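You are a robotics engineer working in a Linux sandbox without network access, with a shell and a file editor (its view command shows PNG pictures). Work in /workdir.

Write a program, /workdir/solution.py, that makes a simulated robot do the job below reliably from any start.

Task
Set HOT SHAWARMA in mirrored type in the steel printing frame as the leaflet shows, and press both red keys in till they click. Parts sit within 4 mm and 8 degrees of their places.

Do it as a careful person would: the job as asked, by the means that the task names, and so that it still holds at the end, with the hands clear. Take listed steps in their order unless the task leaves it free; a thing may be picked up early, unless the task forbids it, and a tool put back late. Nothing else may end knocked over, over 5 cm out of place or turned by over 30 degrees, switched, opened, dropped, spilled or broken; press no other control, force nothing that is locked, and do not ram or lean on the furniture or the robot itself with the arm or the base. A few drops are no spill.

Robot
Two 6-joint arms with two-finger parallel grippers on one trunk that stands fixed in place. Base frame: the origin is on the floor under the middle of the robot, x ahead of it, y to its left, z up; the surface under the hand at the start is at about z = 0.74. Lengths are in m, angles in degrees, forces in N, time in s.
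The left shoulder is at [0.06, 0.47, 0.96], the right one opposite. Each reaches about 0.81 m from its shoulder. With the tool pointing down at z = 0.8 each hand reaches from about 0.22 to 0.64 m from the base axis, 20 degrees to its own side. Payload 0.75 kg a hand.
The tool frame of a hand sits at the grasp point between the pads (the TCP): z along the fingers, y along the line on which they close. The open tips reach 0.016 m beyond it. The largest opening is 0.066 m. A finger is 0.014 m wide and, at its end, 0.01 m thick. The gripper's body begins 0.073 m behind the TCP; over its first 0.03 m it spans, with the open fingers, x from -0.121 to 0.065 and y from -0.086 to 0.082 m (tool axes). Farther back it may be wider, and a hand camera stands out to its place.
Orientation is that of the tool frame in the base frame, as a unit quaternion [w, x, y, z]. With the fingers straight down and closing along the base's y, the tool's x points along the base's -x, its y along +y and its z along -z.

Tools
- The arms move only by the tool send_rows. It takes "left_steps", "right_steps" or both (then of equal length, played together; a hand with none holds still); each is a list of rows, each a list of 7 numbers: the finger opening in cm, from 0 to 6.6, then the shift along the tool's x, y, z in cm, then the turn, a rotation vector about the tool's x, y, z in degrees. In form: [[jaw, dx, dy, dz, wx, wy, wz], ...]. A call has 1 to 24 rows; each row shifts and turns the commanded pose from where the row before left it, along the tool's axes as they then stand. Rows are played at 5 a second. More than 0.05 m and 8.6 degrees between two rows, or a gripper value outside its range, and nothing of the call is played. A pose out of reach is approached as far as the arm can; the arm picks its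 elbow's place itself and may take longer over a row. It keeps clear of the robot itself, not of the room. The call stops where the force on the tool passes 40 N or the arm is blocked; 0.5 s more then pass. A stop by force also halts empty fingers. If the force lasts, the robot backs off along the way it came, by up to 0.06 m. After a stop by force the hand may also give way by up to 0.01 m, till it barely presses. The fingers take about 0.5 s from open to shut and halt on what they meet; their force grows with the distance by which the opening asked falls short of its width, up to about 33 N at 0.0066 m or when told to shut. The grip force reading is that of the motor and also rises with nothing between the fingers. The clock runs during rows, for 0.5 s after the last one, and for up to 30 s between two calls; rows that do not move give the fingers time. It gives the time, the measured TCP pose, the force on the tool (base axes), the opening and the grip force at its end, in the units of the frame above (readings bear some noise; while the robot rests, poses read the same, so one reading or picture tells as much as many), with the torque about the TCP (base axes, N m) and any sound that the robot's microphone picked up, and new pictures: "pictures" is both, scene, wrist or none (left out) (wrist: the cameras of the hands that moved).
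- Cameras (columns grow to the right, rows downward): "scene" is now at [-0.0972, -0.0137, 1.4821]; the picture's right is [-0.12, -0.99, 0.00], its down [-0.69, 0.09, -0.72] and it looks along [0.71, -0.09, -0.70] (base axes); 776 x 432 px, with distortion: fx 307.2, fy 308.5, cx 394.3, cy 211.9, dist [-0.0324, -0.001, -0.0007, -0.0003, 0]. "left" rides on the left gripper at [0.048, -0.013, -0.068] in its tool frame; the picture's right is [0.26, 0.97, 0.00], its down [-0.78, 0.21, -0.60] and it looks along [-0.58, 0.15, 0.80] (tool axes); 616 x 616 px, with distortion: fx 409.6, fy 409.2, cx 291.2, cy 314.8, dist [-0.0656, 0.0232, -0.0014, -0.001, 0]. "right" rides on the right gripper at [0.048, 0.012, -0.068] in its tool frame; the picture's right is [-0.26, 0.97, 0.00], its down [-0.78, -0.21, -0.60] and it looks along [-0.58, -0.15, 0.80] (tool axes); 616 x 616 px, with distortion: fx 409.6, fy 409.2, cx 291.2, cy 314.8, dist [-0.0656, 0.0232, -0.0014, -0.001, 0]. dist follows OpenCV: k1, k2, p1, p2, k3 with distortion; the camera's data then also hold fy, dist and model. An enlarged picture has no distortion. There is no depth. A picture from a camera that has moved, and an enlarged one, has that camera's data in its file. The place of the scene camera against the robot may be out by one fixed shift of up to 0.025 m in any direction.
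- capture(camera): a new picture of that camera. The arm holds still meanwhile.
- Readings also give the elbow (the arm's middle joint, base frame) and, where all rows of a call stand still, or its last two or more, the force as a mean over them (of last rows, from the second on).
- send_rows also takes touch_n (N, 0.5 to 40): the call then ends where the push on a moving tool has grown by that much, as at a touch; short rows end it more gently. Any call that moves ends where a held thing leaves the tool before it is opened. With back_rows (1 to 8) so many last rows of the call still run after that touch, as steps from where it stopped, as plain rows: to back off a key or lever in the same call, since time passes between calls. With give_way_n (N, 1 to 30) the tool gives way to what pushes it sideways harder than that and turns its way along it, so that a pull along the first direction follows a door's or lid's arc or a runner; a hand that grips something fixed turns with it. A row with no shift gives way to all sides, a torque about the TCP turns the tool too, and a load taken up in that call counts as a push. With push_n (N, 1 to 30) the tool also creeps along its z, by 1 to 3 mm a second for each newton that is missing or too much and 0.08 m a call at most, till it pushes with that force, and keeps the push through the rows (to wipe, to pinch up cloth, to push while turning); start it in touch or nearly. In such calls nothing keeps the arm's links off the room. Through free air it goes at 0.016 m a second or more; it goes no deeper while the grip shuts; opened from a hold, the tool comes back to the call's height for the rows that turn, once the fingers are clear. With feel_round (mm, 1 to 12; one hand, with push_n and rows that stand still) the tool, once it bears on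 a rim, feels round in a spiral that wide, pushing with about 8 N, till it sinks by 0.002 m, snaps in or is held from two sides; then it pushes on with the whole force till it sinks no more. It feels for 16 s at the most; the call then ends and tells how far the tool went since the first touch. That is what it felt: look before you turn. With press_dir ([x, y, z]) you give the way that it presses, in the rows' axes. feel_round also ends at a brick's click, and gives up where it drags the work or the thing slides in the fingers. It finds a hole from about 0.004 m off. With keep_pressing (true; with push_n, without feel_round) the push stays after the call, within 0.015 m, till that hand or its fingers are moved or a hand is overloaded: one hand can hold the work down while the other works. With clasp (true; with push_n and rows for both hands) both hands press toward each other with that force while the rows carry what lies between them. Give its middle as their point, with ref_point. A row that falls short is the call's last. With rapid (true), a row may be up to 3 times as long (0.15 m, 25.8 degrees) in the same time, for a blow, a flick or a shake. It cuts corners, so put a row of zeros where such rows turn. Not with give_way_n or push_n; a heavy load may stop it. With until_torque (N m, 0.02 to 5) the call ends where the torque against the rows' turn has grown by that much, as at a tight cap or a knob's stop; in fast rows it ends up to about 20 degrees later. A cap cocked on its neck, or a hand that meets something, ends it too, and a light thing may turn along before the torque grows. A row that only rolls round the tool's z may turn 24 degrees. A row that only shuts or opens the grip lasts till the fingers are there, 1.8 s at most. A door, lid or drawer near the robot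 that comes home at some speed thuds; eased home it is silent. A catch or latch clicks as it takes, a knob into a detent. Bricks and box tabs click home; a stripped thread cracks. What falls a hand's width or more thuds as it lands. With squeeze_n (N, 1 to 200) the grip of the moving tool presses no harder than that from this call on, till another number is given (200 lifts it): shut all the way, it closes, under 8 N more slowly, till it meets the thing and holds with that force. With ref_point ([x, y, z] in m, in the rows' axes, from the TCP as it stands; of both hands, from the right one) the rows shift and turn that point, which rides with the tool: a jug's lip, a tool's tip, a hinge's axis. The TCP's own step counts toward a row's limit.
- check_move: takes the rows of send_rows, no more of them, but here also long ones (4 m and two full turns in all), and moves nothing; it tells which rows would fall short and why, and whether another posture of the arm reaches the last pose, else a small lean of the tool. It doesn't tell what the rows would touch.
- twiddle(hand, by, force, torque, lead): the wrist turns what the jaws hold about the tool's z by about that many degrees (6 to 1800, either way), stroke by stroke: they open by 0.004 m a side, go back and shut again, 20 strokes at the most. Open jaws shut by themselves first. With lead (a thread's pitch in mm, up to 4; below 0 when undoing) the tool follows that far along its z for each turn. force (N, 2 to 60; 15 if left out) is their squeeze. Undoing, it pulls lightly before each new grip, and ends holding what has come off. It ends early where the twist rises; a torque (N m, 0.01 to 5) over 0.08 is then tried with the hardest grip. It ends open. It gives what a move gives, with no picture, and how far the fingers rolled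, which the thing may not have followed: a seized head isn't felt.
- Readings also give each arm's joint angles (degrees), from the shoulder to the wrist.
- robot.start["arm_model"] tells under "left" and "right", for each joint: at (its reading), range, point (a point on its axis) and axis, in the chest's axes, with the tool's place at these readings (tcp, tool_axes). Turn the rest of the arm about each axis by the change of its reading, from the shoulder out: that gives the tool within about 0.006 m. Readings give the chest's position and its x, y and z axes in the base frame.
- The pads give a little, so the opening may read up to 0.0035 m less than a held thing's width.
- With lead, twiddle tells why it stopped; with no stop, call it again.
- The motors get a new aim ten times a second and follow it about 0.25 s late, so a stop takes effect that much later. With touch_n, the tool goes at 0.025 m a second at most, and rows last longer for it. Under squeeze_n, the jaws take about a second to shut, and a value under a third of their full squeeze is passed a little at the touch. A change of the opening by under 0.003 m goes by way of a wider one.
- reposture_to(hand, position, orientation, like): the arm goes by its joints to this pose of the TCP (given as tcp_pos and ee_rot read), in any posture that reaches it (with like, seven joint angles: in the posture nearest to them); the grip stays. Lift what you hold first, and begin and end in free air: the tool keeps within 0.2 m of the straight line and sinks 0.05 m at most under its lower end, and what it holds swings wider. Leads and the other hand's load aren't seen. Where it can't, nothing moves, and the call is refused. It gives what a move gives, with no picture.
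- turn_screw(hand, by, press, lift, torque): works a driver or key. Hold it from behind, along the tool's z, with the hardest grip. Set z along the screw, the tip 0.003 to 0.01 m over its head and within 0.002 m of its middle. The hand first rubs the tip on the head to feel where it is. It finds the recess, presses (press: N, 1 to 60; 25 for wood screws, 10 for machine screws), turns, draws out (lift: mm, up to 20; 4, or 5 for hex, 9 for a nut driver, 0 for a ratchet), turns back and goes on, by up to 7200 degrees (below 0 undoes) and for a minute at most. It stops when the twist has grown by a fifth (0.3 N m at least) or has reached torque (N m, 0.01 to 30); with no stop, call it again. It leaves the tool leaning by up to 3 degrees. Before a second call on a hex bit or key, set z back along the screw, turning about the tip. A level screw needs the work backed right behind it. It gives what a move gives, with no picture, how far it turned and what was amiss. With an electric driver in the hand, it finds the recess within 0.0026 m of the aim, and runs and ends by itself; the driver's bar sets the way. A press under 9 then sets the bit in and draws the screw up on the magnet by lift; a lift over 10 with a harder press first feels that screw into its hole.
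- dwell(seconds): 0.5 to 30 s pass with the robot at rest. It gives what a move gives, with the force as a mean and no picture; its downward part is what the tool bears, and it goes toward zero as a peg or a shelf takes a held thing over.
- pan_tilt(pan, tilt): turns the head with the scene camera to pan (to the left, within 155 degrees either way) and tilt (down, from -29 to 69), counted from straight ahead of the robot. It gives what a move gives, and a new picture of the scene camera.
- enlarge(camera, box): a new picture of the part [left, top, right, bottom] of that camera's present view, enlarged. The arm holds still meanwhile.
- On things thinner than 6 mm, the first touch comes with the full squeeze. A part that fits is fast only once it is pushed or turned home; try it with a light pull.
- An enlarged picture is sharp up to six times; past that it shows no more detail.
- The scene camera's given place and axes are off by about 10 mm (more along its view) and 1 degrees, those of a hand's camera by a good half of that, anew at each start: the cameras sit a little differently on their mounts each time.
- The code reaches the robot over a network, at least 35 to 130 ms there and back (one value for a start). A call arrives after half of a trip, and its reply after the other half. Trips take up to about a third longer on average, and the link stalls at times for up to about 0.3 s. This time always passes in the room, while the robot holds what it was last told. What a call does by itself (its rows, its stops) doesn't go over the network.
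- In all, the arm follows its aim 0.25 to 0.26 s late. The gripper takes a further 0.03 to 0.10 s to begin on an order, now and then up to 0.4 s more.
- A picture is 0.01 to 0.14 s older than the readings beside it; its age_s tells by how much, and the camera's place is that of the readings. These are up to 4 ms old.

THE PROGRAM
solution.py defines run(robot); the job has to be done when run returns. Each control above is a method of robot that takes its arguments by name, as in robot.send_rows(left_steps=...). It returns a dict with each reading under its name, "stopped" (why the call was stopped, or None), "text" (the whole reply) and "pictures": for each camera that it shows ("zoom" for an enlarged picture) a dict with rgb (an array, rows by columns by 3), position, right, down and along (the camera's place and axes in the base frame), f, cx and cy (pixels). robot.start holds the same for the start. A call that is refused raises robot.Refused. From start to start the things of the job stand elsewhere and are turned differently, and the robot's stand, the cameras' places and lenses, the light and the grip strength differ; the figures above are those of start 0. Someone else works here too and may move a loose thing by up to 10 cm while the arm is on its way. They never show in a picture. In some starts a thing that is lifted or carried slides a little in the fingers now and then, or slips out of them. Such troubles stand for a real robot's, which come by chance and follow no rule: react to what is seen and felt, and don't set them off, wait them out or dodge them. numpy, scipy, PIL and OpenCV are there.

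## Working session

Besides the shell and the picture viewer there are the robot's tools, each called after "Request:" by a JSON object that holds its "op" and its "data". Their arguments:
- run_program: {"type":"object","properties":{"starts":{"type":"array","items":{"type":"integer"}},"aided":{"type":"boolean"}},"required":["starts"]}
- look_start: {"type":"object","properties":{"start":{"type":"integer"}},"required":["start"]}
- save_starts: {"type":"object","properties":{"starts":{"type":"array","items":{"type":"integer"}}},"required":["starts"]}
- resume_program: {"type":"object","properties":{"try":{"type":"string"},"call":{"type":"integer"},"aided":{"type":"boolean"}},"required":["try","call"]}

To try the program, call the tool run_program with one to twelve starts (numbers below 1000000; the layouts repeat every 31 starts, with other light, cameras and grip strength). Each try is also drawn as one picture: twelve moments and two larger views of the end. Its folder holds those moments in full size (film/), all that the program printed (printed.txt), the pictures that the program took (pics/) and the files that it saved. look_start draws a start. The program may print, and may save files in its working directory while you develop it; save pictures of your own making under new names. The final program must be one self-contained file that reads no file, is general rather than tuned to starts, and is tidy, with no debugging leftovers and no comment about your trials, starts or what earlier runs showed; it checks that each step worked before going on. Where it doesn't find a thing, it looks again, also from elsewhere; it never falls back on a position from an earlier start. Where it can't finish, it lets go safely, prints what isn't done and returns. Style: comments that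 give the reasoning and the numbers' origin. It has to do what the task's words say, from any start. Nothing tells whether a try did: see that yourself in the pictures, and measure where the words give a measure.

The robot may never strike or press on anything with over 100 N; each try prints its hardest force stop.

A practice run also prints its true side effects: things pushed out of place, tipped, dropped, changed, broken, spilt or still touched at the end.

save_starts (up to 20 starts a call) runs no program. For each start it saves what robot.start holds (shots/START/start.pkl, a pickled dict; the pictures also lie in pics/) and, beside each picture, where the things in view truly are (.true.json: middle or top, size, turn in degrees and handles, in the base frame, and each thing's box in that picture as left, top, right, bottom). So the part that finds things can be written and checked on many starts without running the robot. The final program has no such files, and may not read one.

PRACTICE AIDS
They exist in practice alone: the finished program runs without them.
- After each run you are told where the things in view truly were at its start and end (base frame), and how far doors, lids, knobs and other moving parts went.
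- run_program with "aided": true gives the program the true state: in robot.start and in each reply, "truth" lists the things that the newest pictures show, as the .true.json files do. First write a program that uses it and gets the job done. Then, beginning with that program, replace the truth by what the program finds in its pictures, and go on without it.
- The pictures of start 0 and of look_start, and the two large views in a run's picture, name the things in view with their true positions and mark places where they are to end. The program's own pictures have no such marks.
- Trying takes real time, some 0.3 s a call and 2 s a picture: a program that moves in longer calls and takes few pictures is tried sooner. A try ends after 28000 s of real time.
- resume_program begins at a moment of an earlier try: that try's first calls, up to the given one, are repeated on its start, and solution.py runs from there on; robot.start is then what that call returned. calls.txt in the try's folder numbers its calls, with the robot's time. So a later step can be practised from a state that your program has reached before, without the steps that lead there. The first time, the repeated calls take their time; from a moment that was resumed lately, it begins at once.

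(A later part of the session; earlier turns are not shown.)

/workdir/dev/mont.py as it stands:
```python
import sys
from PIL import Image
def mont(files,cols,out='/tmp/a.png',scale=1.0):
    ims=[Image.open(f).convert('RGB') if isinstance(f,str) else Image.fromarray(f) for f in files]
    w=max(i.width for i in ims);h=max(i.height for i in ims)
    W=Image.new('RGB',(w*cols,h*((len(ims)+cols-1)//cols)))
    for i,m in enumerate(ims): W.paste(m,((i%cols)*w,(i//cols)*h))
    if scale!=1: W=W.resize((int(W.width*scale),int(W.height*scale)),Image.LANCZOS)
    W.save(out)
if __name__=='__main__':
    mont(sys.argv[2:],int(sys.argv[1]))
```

View /workdir/runs/017_start0/film.png

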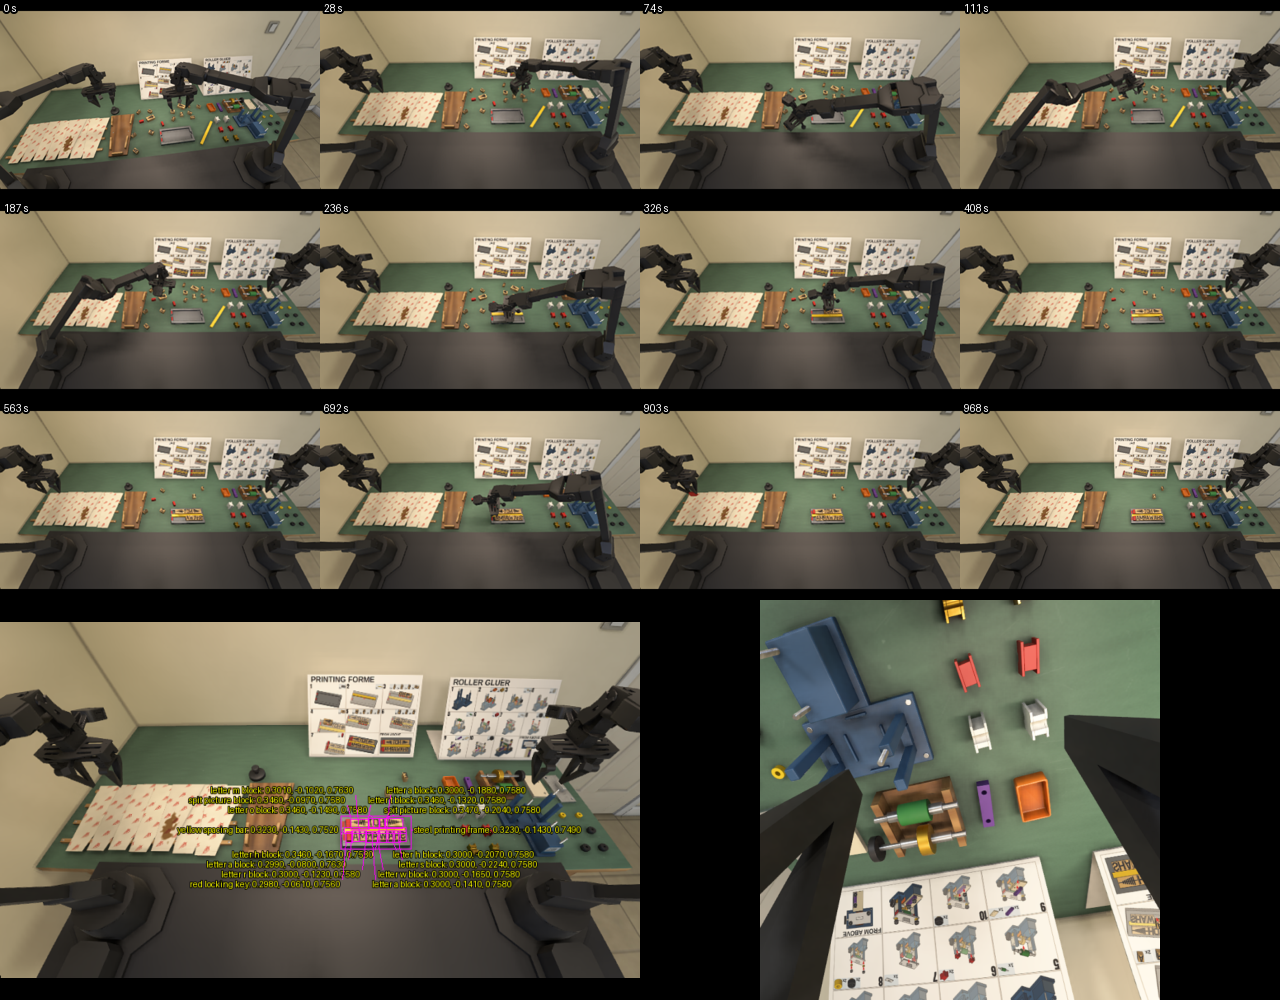

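```bash
cd /workdir; for s in 1 5 12; do echo "== $s"; grep -v -E '^(frame|held|pick) .*(0\.[789].|1\.00)/' runs/017_start$s/log.txt | cut -c1-150 | sed 's/  */ /g' | awk 's==0{print}' s=0 | { [ $s = 1 ] && cat || tail -n 62; }; done
```

```text
== 1
survey [335.1 -10.7 740. ] AAAEEHHMNORSTWbkkss
survey [333.3 -23.8 740. ] AAAEHHMNORSTWbkkss
time 378.49544072151184
saved cal call 53
plan bar 0.3 ('right', 0, 0, False) 0.0 0.0
steps [-4.7 -5.4 20.3] [-3.9 -4.9 14.8] [ 0.8 -5.6 14.6] [ 0.9 -5.8 12.6] [ 0.7 0. 11.6] [1.5 1. 9.6] [1.7 0.4 6.6]
placed #3 bar 0.86/76 [ 2.2 -0.5 2. 1.2 -2. 0.1]
plan spit 2.7 ('left', 2, 0, False) 20.0 0.0
held #5 spit 0.60/294 [ 0.9 -0.2 -0.6 -0.1 -1.8 -0.1]
steps [-4.2 -3.5 19.4] [-1.8 -4.8 14.8] [-3.5 0.6 12.9] [-3.3 1.2 10.1] [-2.2 1.4 5.6] [-0.2 0.3 2.6]
placed #6 spit 0.74/190 [ 0.4 -0.3 1.1 0.1 0.7 0. ]
plan H 0.5 ('right', 0, 0, False) 5.0 0.0
steps [-4.8 -2.8 18.4] [-3.5 -4.3 12. ] [-3.4 1. 13.2] [-2.6 0.8 8.5] [-3.9 0.2 6.6] [0.3 0.1 6.7]
placed #9 H 0.81/80 [ 0.1 -0.2 1.3 0.2 1.1 -0.3]
plan O 7.0 ('left', 2, 0, False) 40.0 0.0
pick #10 O 0.13/191 [5. 2.9 1.2 0. 0.1 0.9]
TROUBLE the O is not where it was [595.4 -1.7 804.1]
after trouble #11
survey [333.5 -23.4 740. ] AAAEHMNORSTWkks
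plan O 7.0 ('left', 2, 0, False) 40.0 0.0
pick #12 O 0.11/191 [4.3 3.4 0.7 0. 0.1 1. ]
TROUBLE the O is not where it was [598.5 1.8 804.3]
after trouble #13
survey [333.3 -23.5 740. ] AAAEHMNORSTWkks
plan O 7.0 ('left', 2, 0, False) 40.0 0.0
pick #14 O 0.22/191 [ 3.2 1.9 -0.4 0.2 -0. 2.3]
TROUBLE the O is not where it was [596.1 -0.8 806.9]
after trouble #15
survey [333.4 -23.5 740. ] AAAEHMNORSTWkks
plan O 7.0 ('left', 2, 0, False) 40.0 0.0
TROUBLE the fingers do not get down beside the O [595.7 1.1 777.3]
after trouble #17
survey [333.4 -23.4 740. ] AAAEHMNORSTWkks
plan O 13.0 ('left', 2, 0, False) 40.0 0.0
TROUBLE the fingers do not get down beside the O [595. -1.2 780.4]
after trouble #19
survey [333.4 -23.5 740. ] AAAEHMNORSTWkks
saved fail call 198
time 767.7773742675781
end #20
== 5
steps [-3.8 -4.8 17.7] [-4.4 -5.6 13. ] [-4.8 0.5 11.9] [-4.8 1.2 9.4] [-5. 1.3 7.2]
placed #66 W 0.97/104 [-3.2 0.3 0.7 -0.1 0.1 0. ]
plan A 5.4 ('left', 2, 0, False) 25.0 0.0
TROUBLE the fingers do not get down beside the A [565.8 71.9 765.3]
after trouble #68
survey [328.4 63.4 740. ] AAEMNRkk
plan A 8.2 ('left', 1, 0, False) 0.0 [470. 290.]
plan A 0.0 ('left', 0, 0, False) 0.0 0.0
steps [-7.3 -4.2 19.1] [-7.3 -5.1 12.2] [-5.8 0.8 12.1] [-6.8 0.7 8.3] [-7. 0.6 4.8] [-2.1 0.9 3.4]
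placed #73 A 0.92/75 [-3.2 0.4 0.7 0.2 0.5 0.1]
plan R 10.6 ('right', 2, 0, False) 5.0 3.0
held #75 R 0.68/132 [-1.9 0.2 3. -0.2 -0.3 -0.2]
frame #75 frame 0.66/96 [-0.7 0.7 0.5 0.1 0.2 0.2]
steps [-8.2 -5.3 19.3] [-7.2 -3.5 12.1] [-7.1 0.7 11.7] [-6.2 0.8 8.5] [-7.8 0.9 6.7] [-0.3 0.9 6.8]
placed #76 R 0.95/82 [ 0.9 0.2 0.9 0.1 -1.3 0.1]
plan M 0.3 ('left', 0, 0, False) 0.0 0.0
held #78 M 0.63/177 [-0.5 0.2 0.9 -0. 0.6 0.1]
steps [-3.8 -4.3 18. ] [-5.5 -5.5 10.7] [-3.3 0.7 11.5] [-2.2 0.6 8.2] [-2.8 0.8 4.8] [0.3 0.9 4.4]
placed #79 M 0.93/106 [-0.4 0.4 0.8 0.1 0.1 0.1]
plan A 10.4 ('left', 2, 0, False) 25.0 0.0
steps [-4.2 -4.1 18. ] [-4.7 -4.5 11.8] [-3.4 0.5 12.4] [-2.9 0.2 8.9] [-3.6 0.6 4.9] [1.2 0.5 3.8]
placed #82 A 0.91/75 [-0.2 0.1 -0.1 -0.1 -1.4 0.2]
saved p13 call 610
plan key 0.2 ('left', 0, 0, False) -5.0 0.0
frame #84 frame 0.61/186 [ 1.4 -0.5 -1. -0.1 0. -0.2]
steps [-5.6 -4.1 17.7] [-0.7 -5.6 17.8] [-0.6 -5.8 17.3]
stuck #85
frame #86 frame 0.62/185 [ 0.1 -0. -0.9 -0.1 0.1 0. ]
steps [-5.3 -4.6 17.6] [-0.5 -5.1 17.9] [-0.4 -5.3 16.8]
stuck #87
frame #88 frame 0.61/189 [-0.3 -0.3 -1.2 -0.1 0.1 -0. ]
steps [-6.3 -4. 17.3] [-0.5 -4.8 17.3] [-0.2 -5.3 16.7]
stuck #89
TROUBLE the key does not go into its place [348.7 135.2 812.7]
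survey [328.6 63.3 740. ] ENk
plan key 0.1 ('left', 0, 0, False) -5.0 0.0
frame #92 frame 0.25/185 [ 0.3 -1.6 -0.7 -0.1 0.1 -0.6]
TROUBLE the frame is not where it was [349.2 144.6 802.8]
survey [328.7 63.3 740. ] ENk
plan key 0.1 ('left', 0, 0, False) -5.0 0.0
frame #95 frame 0.19/190 [ 0.4 1.3 0.5 -0. -0.2 -0.6]
TROUBLE the frame is not where it was [348.2 144.3 803.9]
survey [328.4 63.3 740. ] ENk
plan key 0.1 ('left', 0, 0, False) -5.0 0.0
frame #98 frame 0.63/177 [ 0.1 -3.4 -0.8 -0.2 0.1 -0.6]
steps [-5.3 -3.4 18.7] [-3.5 -4.4 18.1] [-2.9 -4.3 17.8]
stuck #99
frame #100 frame 0.62/185 [ 0.1 0.2 -1.1 -0.1 0.1 -0. ]
steps [-4.4 -5.1 19. ] [-3.3 -4.7 15.7] [-3.3 -4.7 12.7] [-3.3 -2.5 13. ] [-2.7 -0.4 10.7] [-2.2 -0.4 8.2]
stuck #101
frame #102 frame 0.60/190 [ 0.2 -0.3 -0.9 -0.2 0. -0.1]
steps [-6.1 -4. 17.4] [-3.3 -5.8 15.9] [-3.1 -6.6 12.6] [-3.6 -4.1 13. ] [-2.8 -2.4 10.6] [-2.4 -1.4 9.3]
stuck #103
TROUBLE the key does not go into its place [350.9 140.1 804.5]
survey [328.6 63.2 740. ] ENk
plan key 0.1 ('left', 0, 0, False) -5.0 0.0
frame #106 frame 0.21/192 [ 0.1 -0.1 0.4 -0. -0.1 -0.4]
TROUBLE the frame is not where it was [349. 145. 803.4]
survey [328.7 63.2 740. ] ENk
saved fail call 777
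time 2104.8051295280457
end #108
== 12
held #33 H 0.67/146 [-0. 0. -0.3 0.3 0.5 -0.1]
steps [-3.4 -4. 18. ] [-4.4 -3.3 11.1] [-7. -0.2 9.4] [-8. 0.1 5. ] [-6.9 -0.3 2.7] [-1. -0.6 2.4]
placed #34 H 0.99/80 [-1.3 0.4 0.4 0.7 -0.5 -2. ]
plan A 0.7 ('left', 2, 0, False) 10.0 0.0
steps [-3.9 -4.1 17. ] [-5.7 -5.1 12.8] [-4.5 0.4 12.6] [-4.1 0.7 9.6] [-5.5 0.3 4.7] [1.2 0.5 6.1]
placed #37 A 0.89/75 [-0.3 0.1 0.2 0. -1.4 -0. ]
plan W 13.3 ('right', 3, 0, False) 25.0 [ 530. -190.]
pick #38 W 0.00/219 [-0. -0. 0. -0. 0. 0.]
TROUBLE the W is not where it was [ 626. -172.7 808. ]
after trouble #39
survey [347.8 39.9 740. ] AAEMNRWkk
plan W 4.2 ('right', 0, 0, False) 25.0 0.0
held #41 W 0.61/174 [-0.5 -0. 0.4 -0.1 -0.3 -0.2]
steps [-4.9 -5.5 18.8] [-5.7 -3.8 14.3] [-6.6 0.8 13.1] [-5.7 0.2 8.1] [-5.4 0.7 4.7] [ 0.8 -0.2 4. ]
placed #42 W 0.85/104 [ 0. 0.1 -0.1 0.3 0.3 -0.3]
plan A 2.8 ('left', 2, 0, False) 25.0 0.0
steps [-3.5 -3.6 18.5] [-2.7 -3.6 11.2] [-4.1 0.8 12.8] [-3. 0.7 8.4] [-6. 0.4 5.7] [-0.5 0.5 7. ]
placed #45 A 0.87/75 [-1.6 0.1 -0.1 -0.1 -1.2 0. ]
plan R 0.0 ('left', 2, 0, False) 0.0 0.0
steps [-5.4 -3.4 17.9] [-5.5 -4.9 14.8] [-4.7 0.9 12.8] [-6.6 1.5 10.6] [-6.2 1.8 6.5] [0.6 1.6 5.8]
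placed #48 R 0.79/82 [ 0.1 0.6 0.4 -0.3 -0.8 -0.1]
plan M 0.2 ('left', 2, 0, False) 10.0 0.0
steps [-3.6 -5. 17.6] [-4.8 -4.8 13.6] [-5.1 1.2 12.3] [-5.4 1. 8.4] [-5.3 1.6 5.1] [1.1 1.2 4.1]
placed #51 M 0.75/106 [-1. 0.5 -0.3 -0.1 0.6 0. ]
plan A 3.8 ('right', 0, 0, False) 30.0 0.0
held #53 A 0.53/139 [ 0.1 -0.1 1.4 -0.1 -0.3 0. ]
steps [-4.4 -3.1 19.6] [-4.4 -3.7 10.2] [-4.8 0.3 11.5] [-6.3 0.4 8. ] [-6.4 0.6 3.6] [-2.5 -0.7 3.2]
placed #54 A 0.84/75 [-1.7 -0.2 0.4 0.2 0.2 -0.2]
saved p13 call 436
plan key 1.0 ('left', 2, 0, False) 15.0 0.0
steps [-5.5 -2.7 18.4] [-0.3 -4.3 18.7] [ 0.2 -5.2 15.5]
stuck #57
steps [-6.4 -3.5 20.5] [ 0. -3.5 17.6] [-0.4 -4.1 14.2] [-0.2 -2. 13.2] [ 0. -0.1 8.8] [-0.9 0.3 3.9]
placed #59 key 0.50/76 [-6.2 0.5 0.8 1.5 0. -1.2]
press 2 [0.5 0.8 3.5] [-0.9 -4.1 7. ]
press -2 [0.7 0.8 3.5] [-2.7 -5.7 11.8]
press -6 [0.7 0.9 3.4] [-4. -7.1 18.7]
press -10 [0.8 0.9 3.4] [-5. -9.6 22. ]
press -15 [1. 1. 3.2] [ -8.7 -14.8 28.7]
press -20 [1.1 1.1 3.1] [-10.2 -16.8 32.1]
frame #60 frame 0.69/127 [ 1.8 0.3 -1.6 0.1 0. -0.2]
placed #60 key 0.60/68 [-0.2 0.5 3.1 -0.5 -0.4 0. ]
plan key 11.8 ('left', 3, 1, False) -10.0 [310. 250.]
pick #61 key 0.59/76 [-0.2 -0.2 0.2 0. -0.1 1. ]
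TROUBLE the key is not where it was [238.5 255.7 803.4]
after trouble #62
survey [349.2 40.6 740. ] ENk
plan key 11.8 ('left', 3, 1, False) -10.0 [290. 250.]
plan key 0.7 ('left', 0, 0, False) 15.0 0.0
steps [-5.9 -2.4 18.1] [-0. -2.4 17.4] [ 0.6 -2.9 13.3] [ 0.6 0.1 10.8] [0.1 0.5 9.7] [-0.7 1. 4.2]
placed #67 key 0.45/76 [ 6.3 0.2 0.4 0. -0.3 -0. ]
press 2 [-0.8 -2.5 1.7] [0.8 1.1 3.3]
press -2 [-0.5 -2.5 0.8] [-3.8 -5.7 4.6] ['heard: snap']
press -6 [ 0.1 -1.9 0.7] [-3.5 -6.9 8.4]
press -10 [ 0.4 -1.9 0.6] [-6. -6.3 13. ]
press -15 [ 0.6 -2. 0.5] [-7.3 -9.9 15.9]
press -20 [ 1.1 -1.8 0.4] [-13.3 -15.5 24.1]
press -25 [ 1.5 -1.5 0.4] [-12.7 -15.7 26.3]
press -30 [ 3.4 -0.2 0.5] [-13.8 -16.2 30.8]
placed #68 key 0.57/76 [ 6. 0.7 1.6 1.1 -0. 0.2]
time 1388.494731426239
end #69
```

```bash
cd /workdir/runs/017_start0; python3 ../../dev/mont.py 3 v052.jpg v055.jpg v071.jpg v075.jpg v083.jpg v085.jpg
```

```text
(no output)
```

View /tmp/a.png

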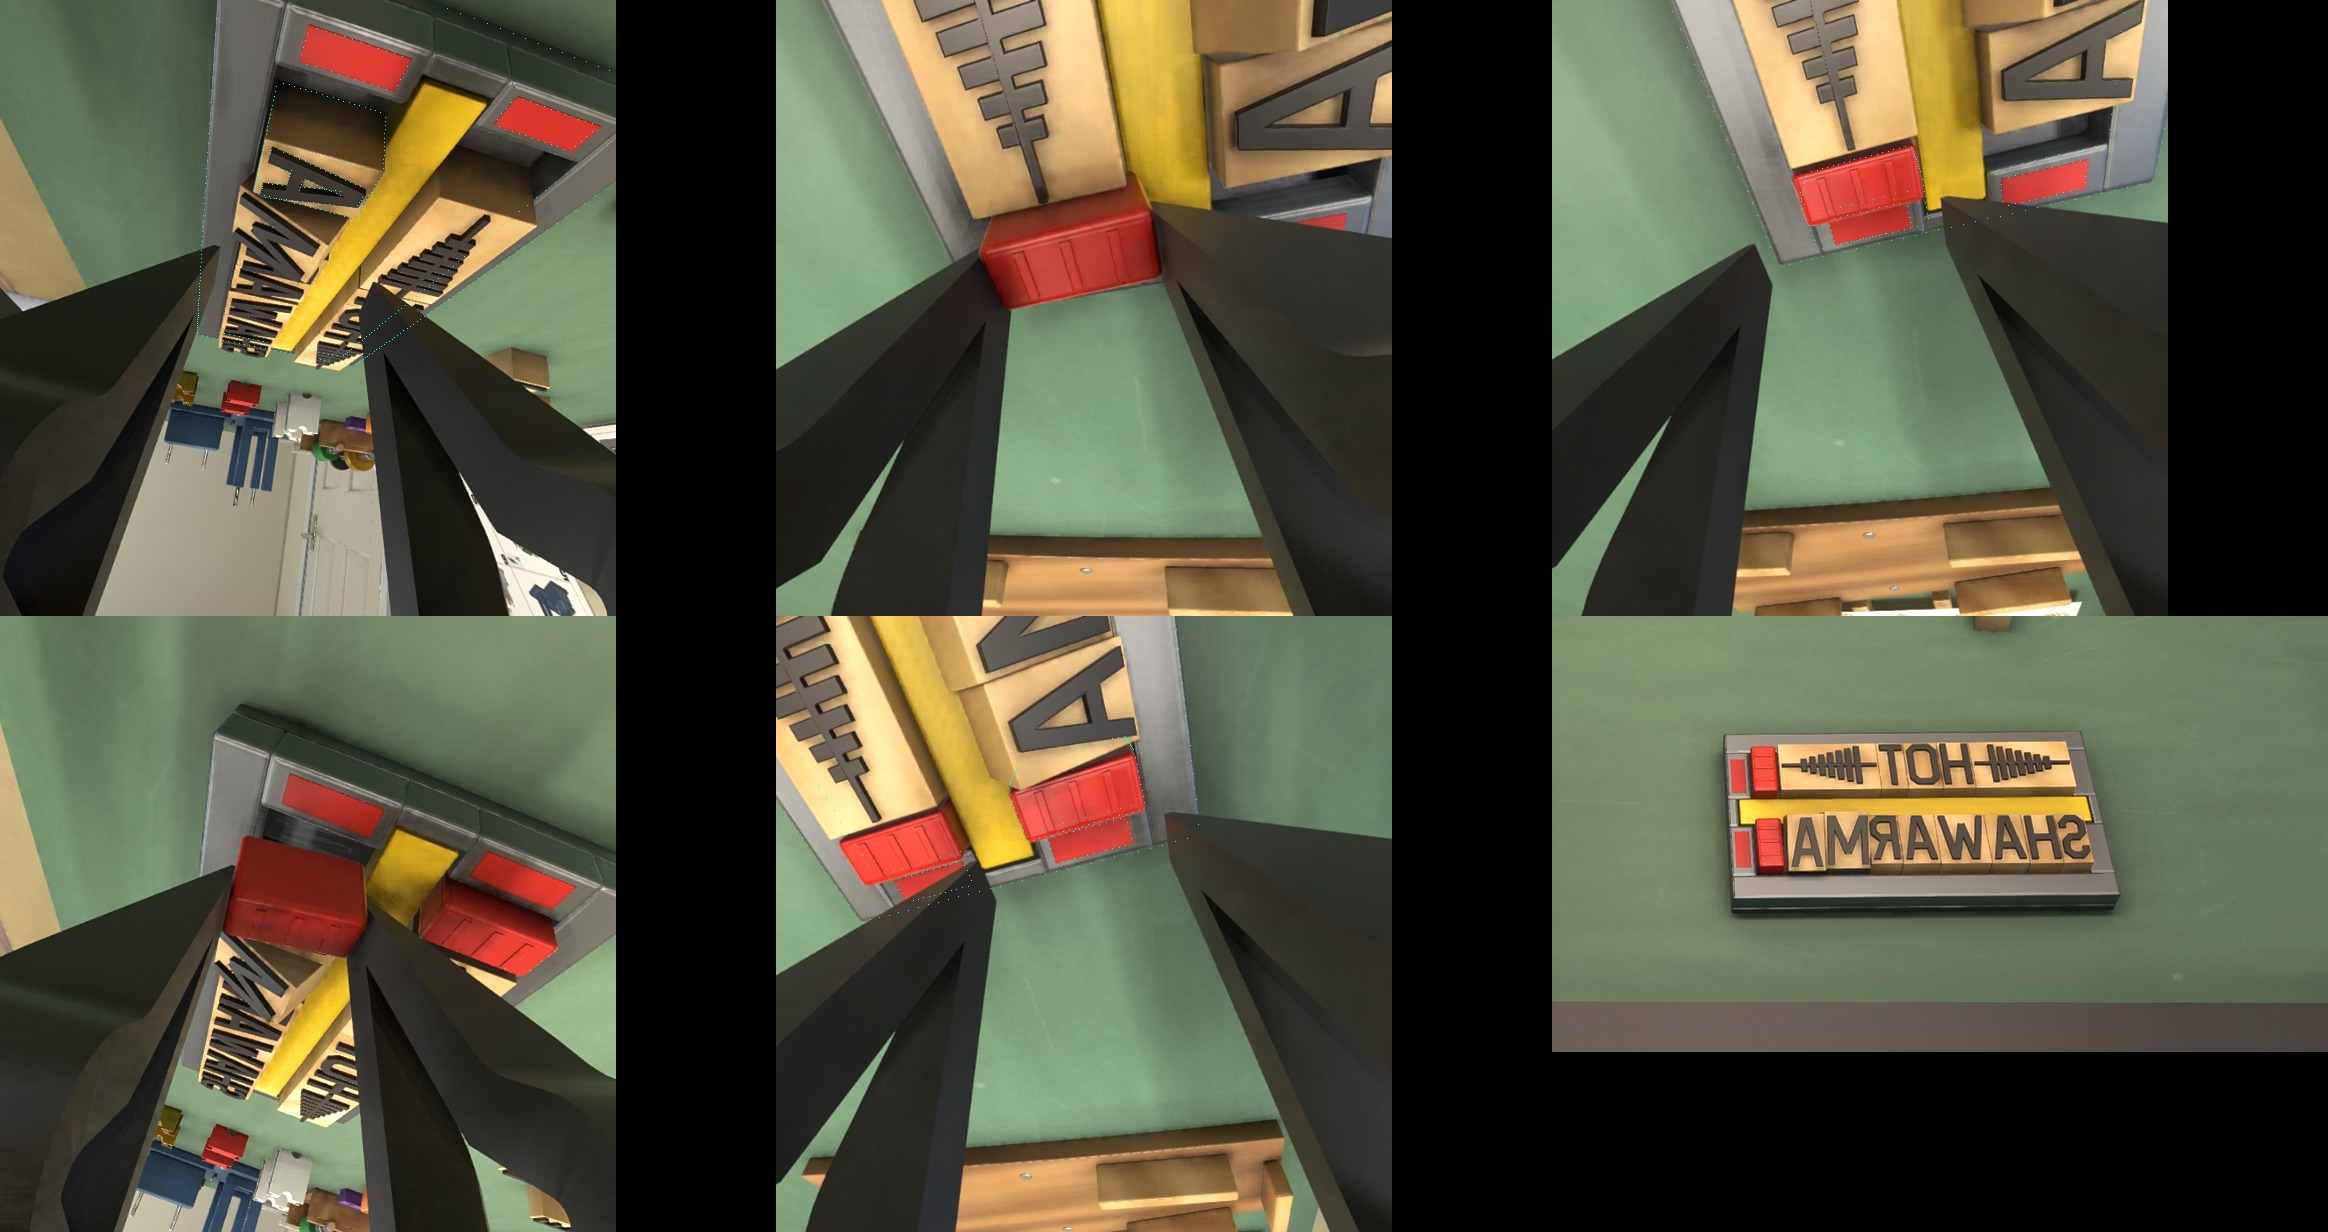

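```bash
cd /workdir/runs; python3 - <<'E'
import cv2,numpy as np
fs=['017_start0/v053','017_start0/v054','017_start0/v055','017_start0/v057','017_start0/v059','017_start0/v079','017_start5/v084','017_start5/v085','017_start5/v101','017_start12/v059','017_start12/v060','017_start12/v069']
ims=[]
for f in fs:
    im=cv2.imread(f+'.jpg');c=im[100:400,140:480] if im.shape[0]>500 else im[60:360,200:540]
    c=cv2.resize(c,None,fx=1.45,fy=1.45,interpolation=cv2.INTER_CUBIC);cv2.putText(c,f[4:],(5,20),0,.6,(255,255,255),2);ims.append(c)
cv2.imwrite('/tmp/a.png',np.vstack([np.hstack(ims[i:i+4]) for i in (0,4,8)]))
E
grep -n -E 'spit|snap' 017_start5/log.txt | cut -c1-150; grep -n -i -E 'snap|heard' 017_start12/log.txt 017_start12/calls.txt | head
```

```text
50:plan spit 0.7 ('left', 2, 0, False) 5.0 0.0
51:pick #22 spit 0.00/375 [-0. -0.  0. -0.  0.  0.]
52:TROUBLE the spit is not where it was [299.6 234.3 806. ]
55:plan spit 0.4 ('left', 2, 0, False) 5.0 0.0
56:pick #24 spit 0.93/375 [-0.1 -0.3  0.2 -0.1 -0.1  0.1]
57:held #25 spit 0.82/304 [ 1.6 -0.1  0.4  0.2 -0.8  0.1]
61:placed #26 spit 0.97/190 [ 0.1  0.2  0.8  0.2  0.2 -0.5]
100:plan spit 5.7 ('right', 2, 0, False) 30.0 0.0
101:pick #44 spit 0.66/317 [-0.   0.6  0.8  0.  -0.1  0.1]
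102:TROUBLE the fingers do not get down beside the spit [576.2  -6.1 765.7]
105:plan spit 11.7 ('right', 2, 0, False) 30.0 0.0
106:pick #46 spit 0.67/366 [-0.3  0.5  1.   0.  -0.   0.1]
107:TROUBLE the fingers do not get down beside the spit [579.4  -7.2 767.8]
110:plan spit 15.1 ('left', 1, 0, False) 35.0 [490. 170.]
111:pick #48 spit 0.86/356 [-0.7 -0.5  0.6  0.2 -0.  -0.1]
112:held #49 spit 0.78/309 [-0.6 -0.9 -0.8  0.6  0.2  0. ]
113:plan spit 0.0 ('left', 0, 0, False) 0.0 0.0
114:pick #50 spit 0.95/375 [-0.6  1.4  0.2 -0.  -0.1  0.3]
115:held #51 spit 0.83/312 [-0.8  0.  -0.9 -0.4  0.2  0.6]
119:placed #52 spit 0.97/190 [-1.4 -0.   0.6 -0.5 -0.4  0.1]
017_start12/log.txt:165:press -2 [-0.5 -2.5  0.8] [-3.8 -5.7  4.6] ['heard: snap']
```

View /tmp/a.png

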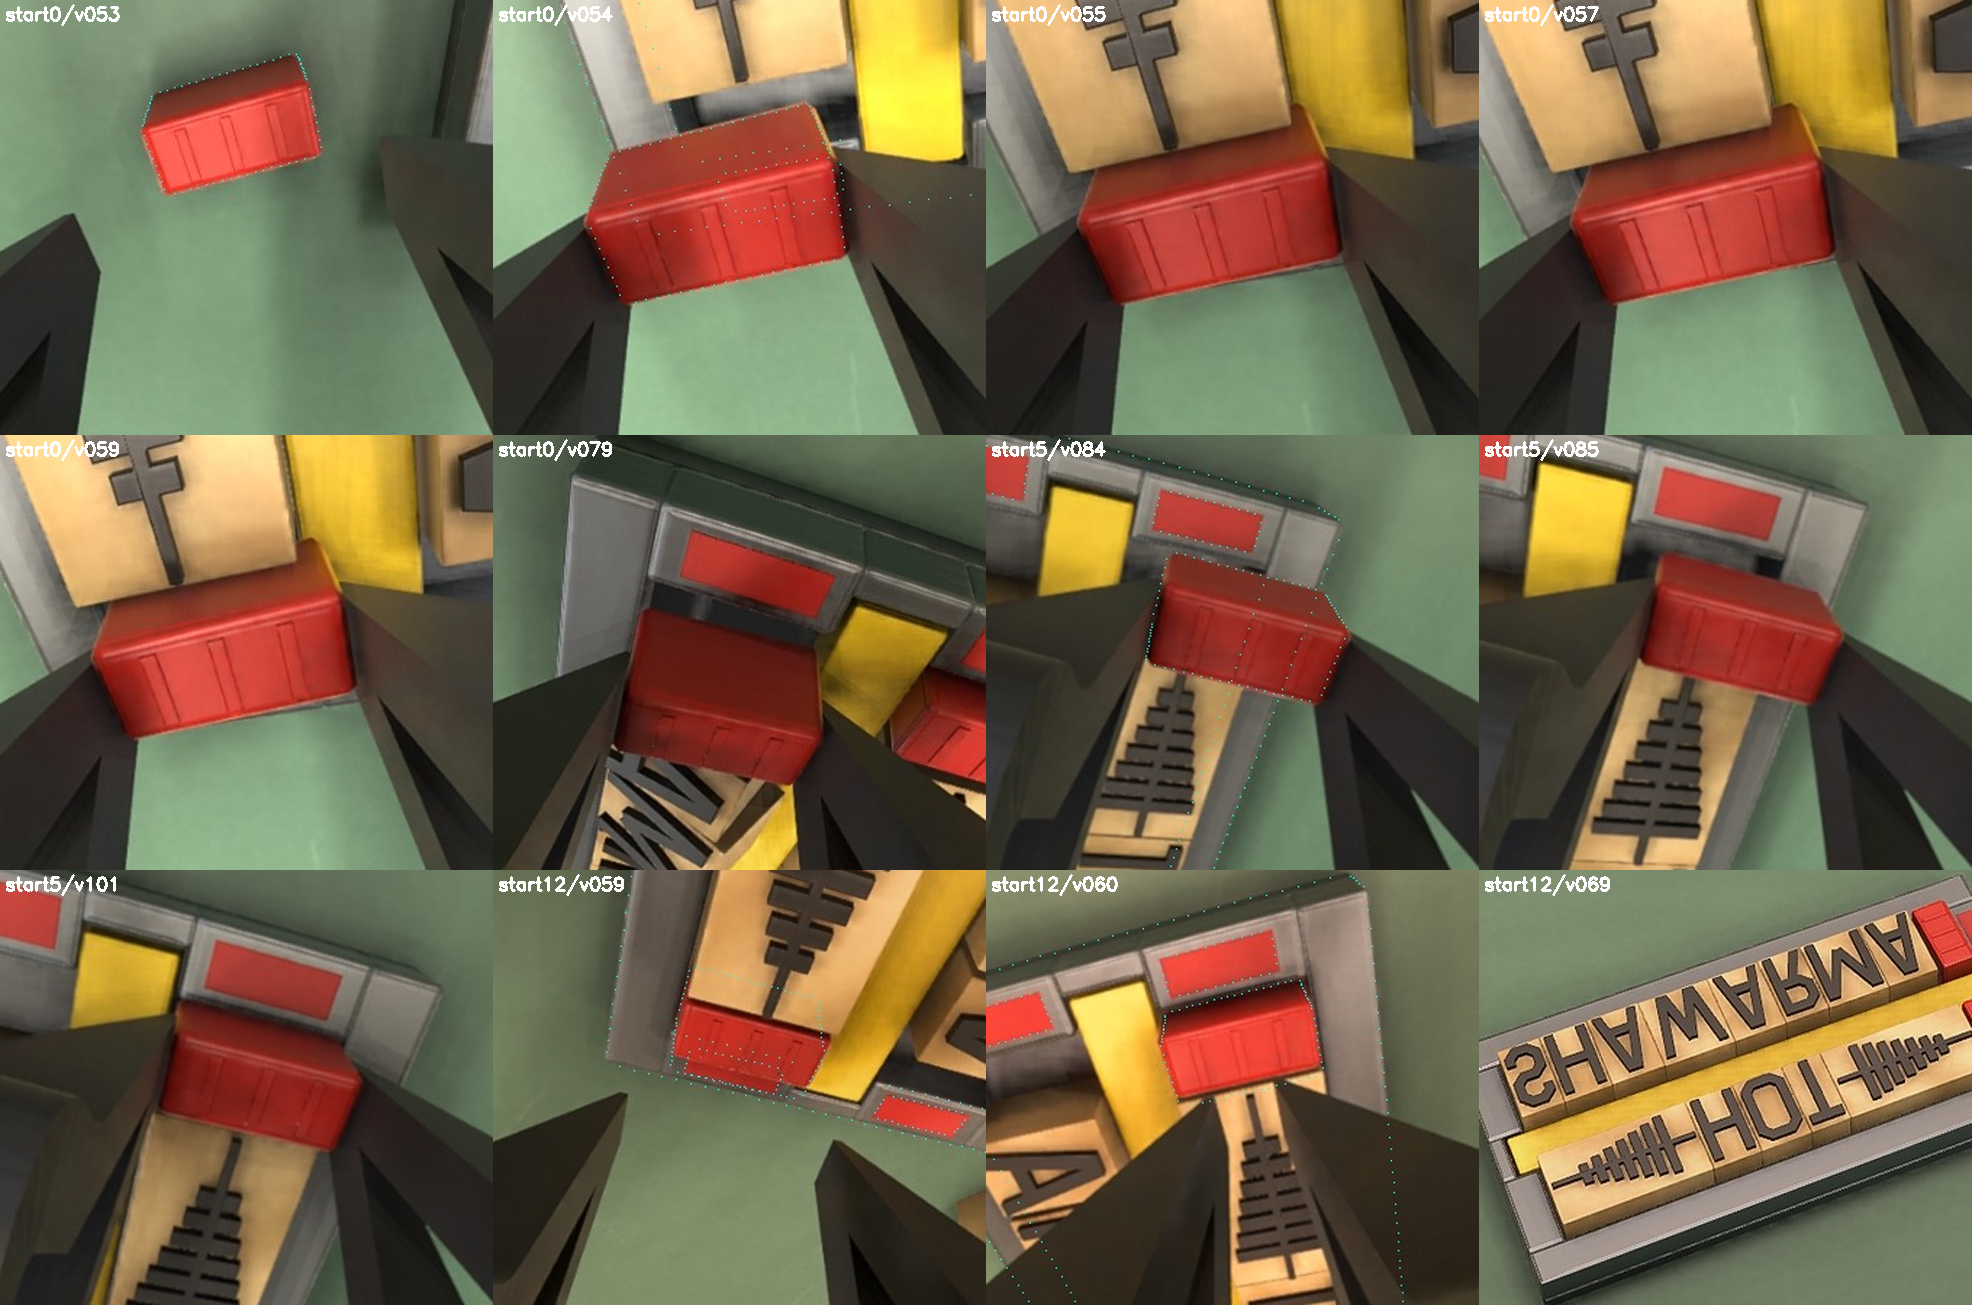

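```bash
cd /workdir/runs; head -62 017_start5/log.txt | grep -v -E '^(frame|held|pick) .*(0\.[789].|1\.00)/' | cut -c1-150 | sed 's/  */ /g'; sed -n 150,156p 017_start1/calls.txt | cut -c1-300; cd 017_start1;  python3 ../../dev/mont.py 3 v010.jpg v016.jpg v017.jpg ../017_start5/v044.jpg ../017_start5/v045.jpg ../017_start12/v061.jpg
```

```text
survey [334. 61.4 740. ] AAAEHHMNORSTWbkkss
survey [324.9 63.3 740. ] AAAEHHMNORSTWbkkss
time 378.9564688205719
saved cal call 53
plan bar 1.1 ('right', 0, 0, False) 15.0 0.0
frame #2 frame 0.61/126 [-0.3 0.8 -0.2 -0. -0.2 0.1]
steps [-4.1 -5. 19.9] [-3.4 -5.2 16.1] [-1.9 -6.1 13.2] [-1.8 -6.8 12.8] [-1. -4.6 13.3] [ 3.8 0.2 11.9]
stuck #3
frame #4 frame 0.57/124 [-0.1 0.3 -0.2 -0. -0.2 0. ]
steps [-3.7 -5. 19.3] [-3.4 -3.1 15.5] [-1.1 -4.7 15.1] [-1.3 -5. 12.4] [-0.6 -2.2 13. ] [ 2.8 1.7 11.8]
stuck #5
steps [-4. -3.5 21. ] [-1.4 -4.8 16.9] [-0.6 -5.8 14.5] [-0.5 -6.4 12.7] [-0.2 -2.9 13.2] [ 4.2 0.9 11.7]
stuck #7
TROUBLE the bar does not go into its place [323.6 68. 800.2]
survey [325. 63.4 740. ] AAAEHHMNORSTWkkss
plan bar 0.8 ('right', 0, 0, False) 15.0 0.0
frame #10 frame 0.56/125 [-0.7 0.9 -0.1 0. -0.2 0.1]
steps [-3.9 -3.4 19.4] [-3.6 -3.3 15.9] [ 1.3 -4.3 15.7] [ 1. -3.8 11.7] [ 0.9 0.4 12.3] [ 3.6 2.1 12.6]
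stuck #11
frame #12 frame 0.58/125 [ 0.4 0. -0.2 -0. -0.2 0. ]
steps [-3.6 -4. 20.8] [-3.7 -4.3 15.5] [ 1.4 -5.4 15.5] [ 2.2 -5.1 13.9] [ 0.6 0.6 11.3] [ 2. 1.1 10.5]
stuck #13
frame #14 frame 0.56/126 [-0.2 0.1 -0.4 -0.1 -0.2 -0. ]
steps [-3.4 -5.1 19.8] [-2.1 -2.6 16.2] [ 1.4 -3.7 15.6] [ 1.4 -4.3 12.5] [ 1.2 0.6 11.6] [ 4.2 2.4 13. ]
stuck #15
TROUBLE the bar does not go into its place [321.4 69.6 801.4]
survey [325. 63.5 740. ] AAAEHHMNORSTWkkss
plan bar 0.8 ('right', 0, 0, False) 15.0 0.0
frame #18 frame 0.58/124 [-0.6 0.9 -0. 0. -0.2 0. ]
steps [-3.3 -4.7 20.2] [-4.3 -5. 15.9] [ 2. -4.7 15.3] [ 1.8 -4.6 11.7] [ 1.3 0.2 11.8] [ 4.4 2.3 12. ]
stuck #19
frame #20 frame 0.54/124 [ 0. -0.2 -0.2 -0. -0.2 0.1]
steps [-4.3 -4.2 20.8] [-4.5 -3.9 14.9] [ 1.9 -4.8 15.5] [ 2. -5.3 12.5] [ 0.8 0.2 10.9] [0.9 0.5 7.7] [1. 0.7 1.8]
placed #21 bar 0.95/74 [ 1. -0.1 0.4 0.1 0.4 -0.1]
plan spit 0.7 ('left', 2, 0, False) 5.0 0.0
pick #22 spit 0.00/375 [-0. -0. 0. -0. 0. 0.]
TROUBLE the spit is not where it was [299.6 234.3 806. ]
after trouble #23
survey [325. 63.4 740. ] AAAEHHMNORSTWkkss
plan spit 0.4 ('left', 2, 0, False) 5.0 0.0
steps [-4.5 -3.8 19.4] [-4. -3.8 11.3] [-4.7 0.2 11.7] [-4. 0.2 8.4] [-3.5 0.5 4.2] [ 0.2 -0.8 3.5]
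placed #26 spit 0.97/190 [ 0.1 0.2 0.8 0.2 0.2 -0.5]
plan H 0.3 ('left', 2, 0, False) 10.0 0.0
150 379.7 s send_rows
151 379.8 s capture
152 380.9 s send_rows
153 385.2 s send_rows
154 385.3 s enlarge
155 387.0 s enlarge
156 389.1 s enlarge
```

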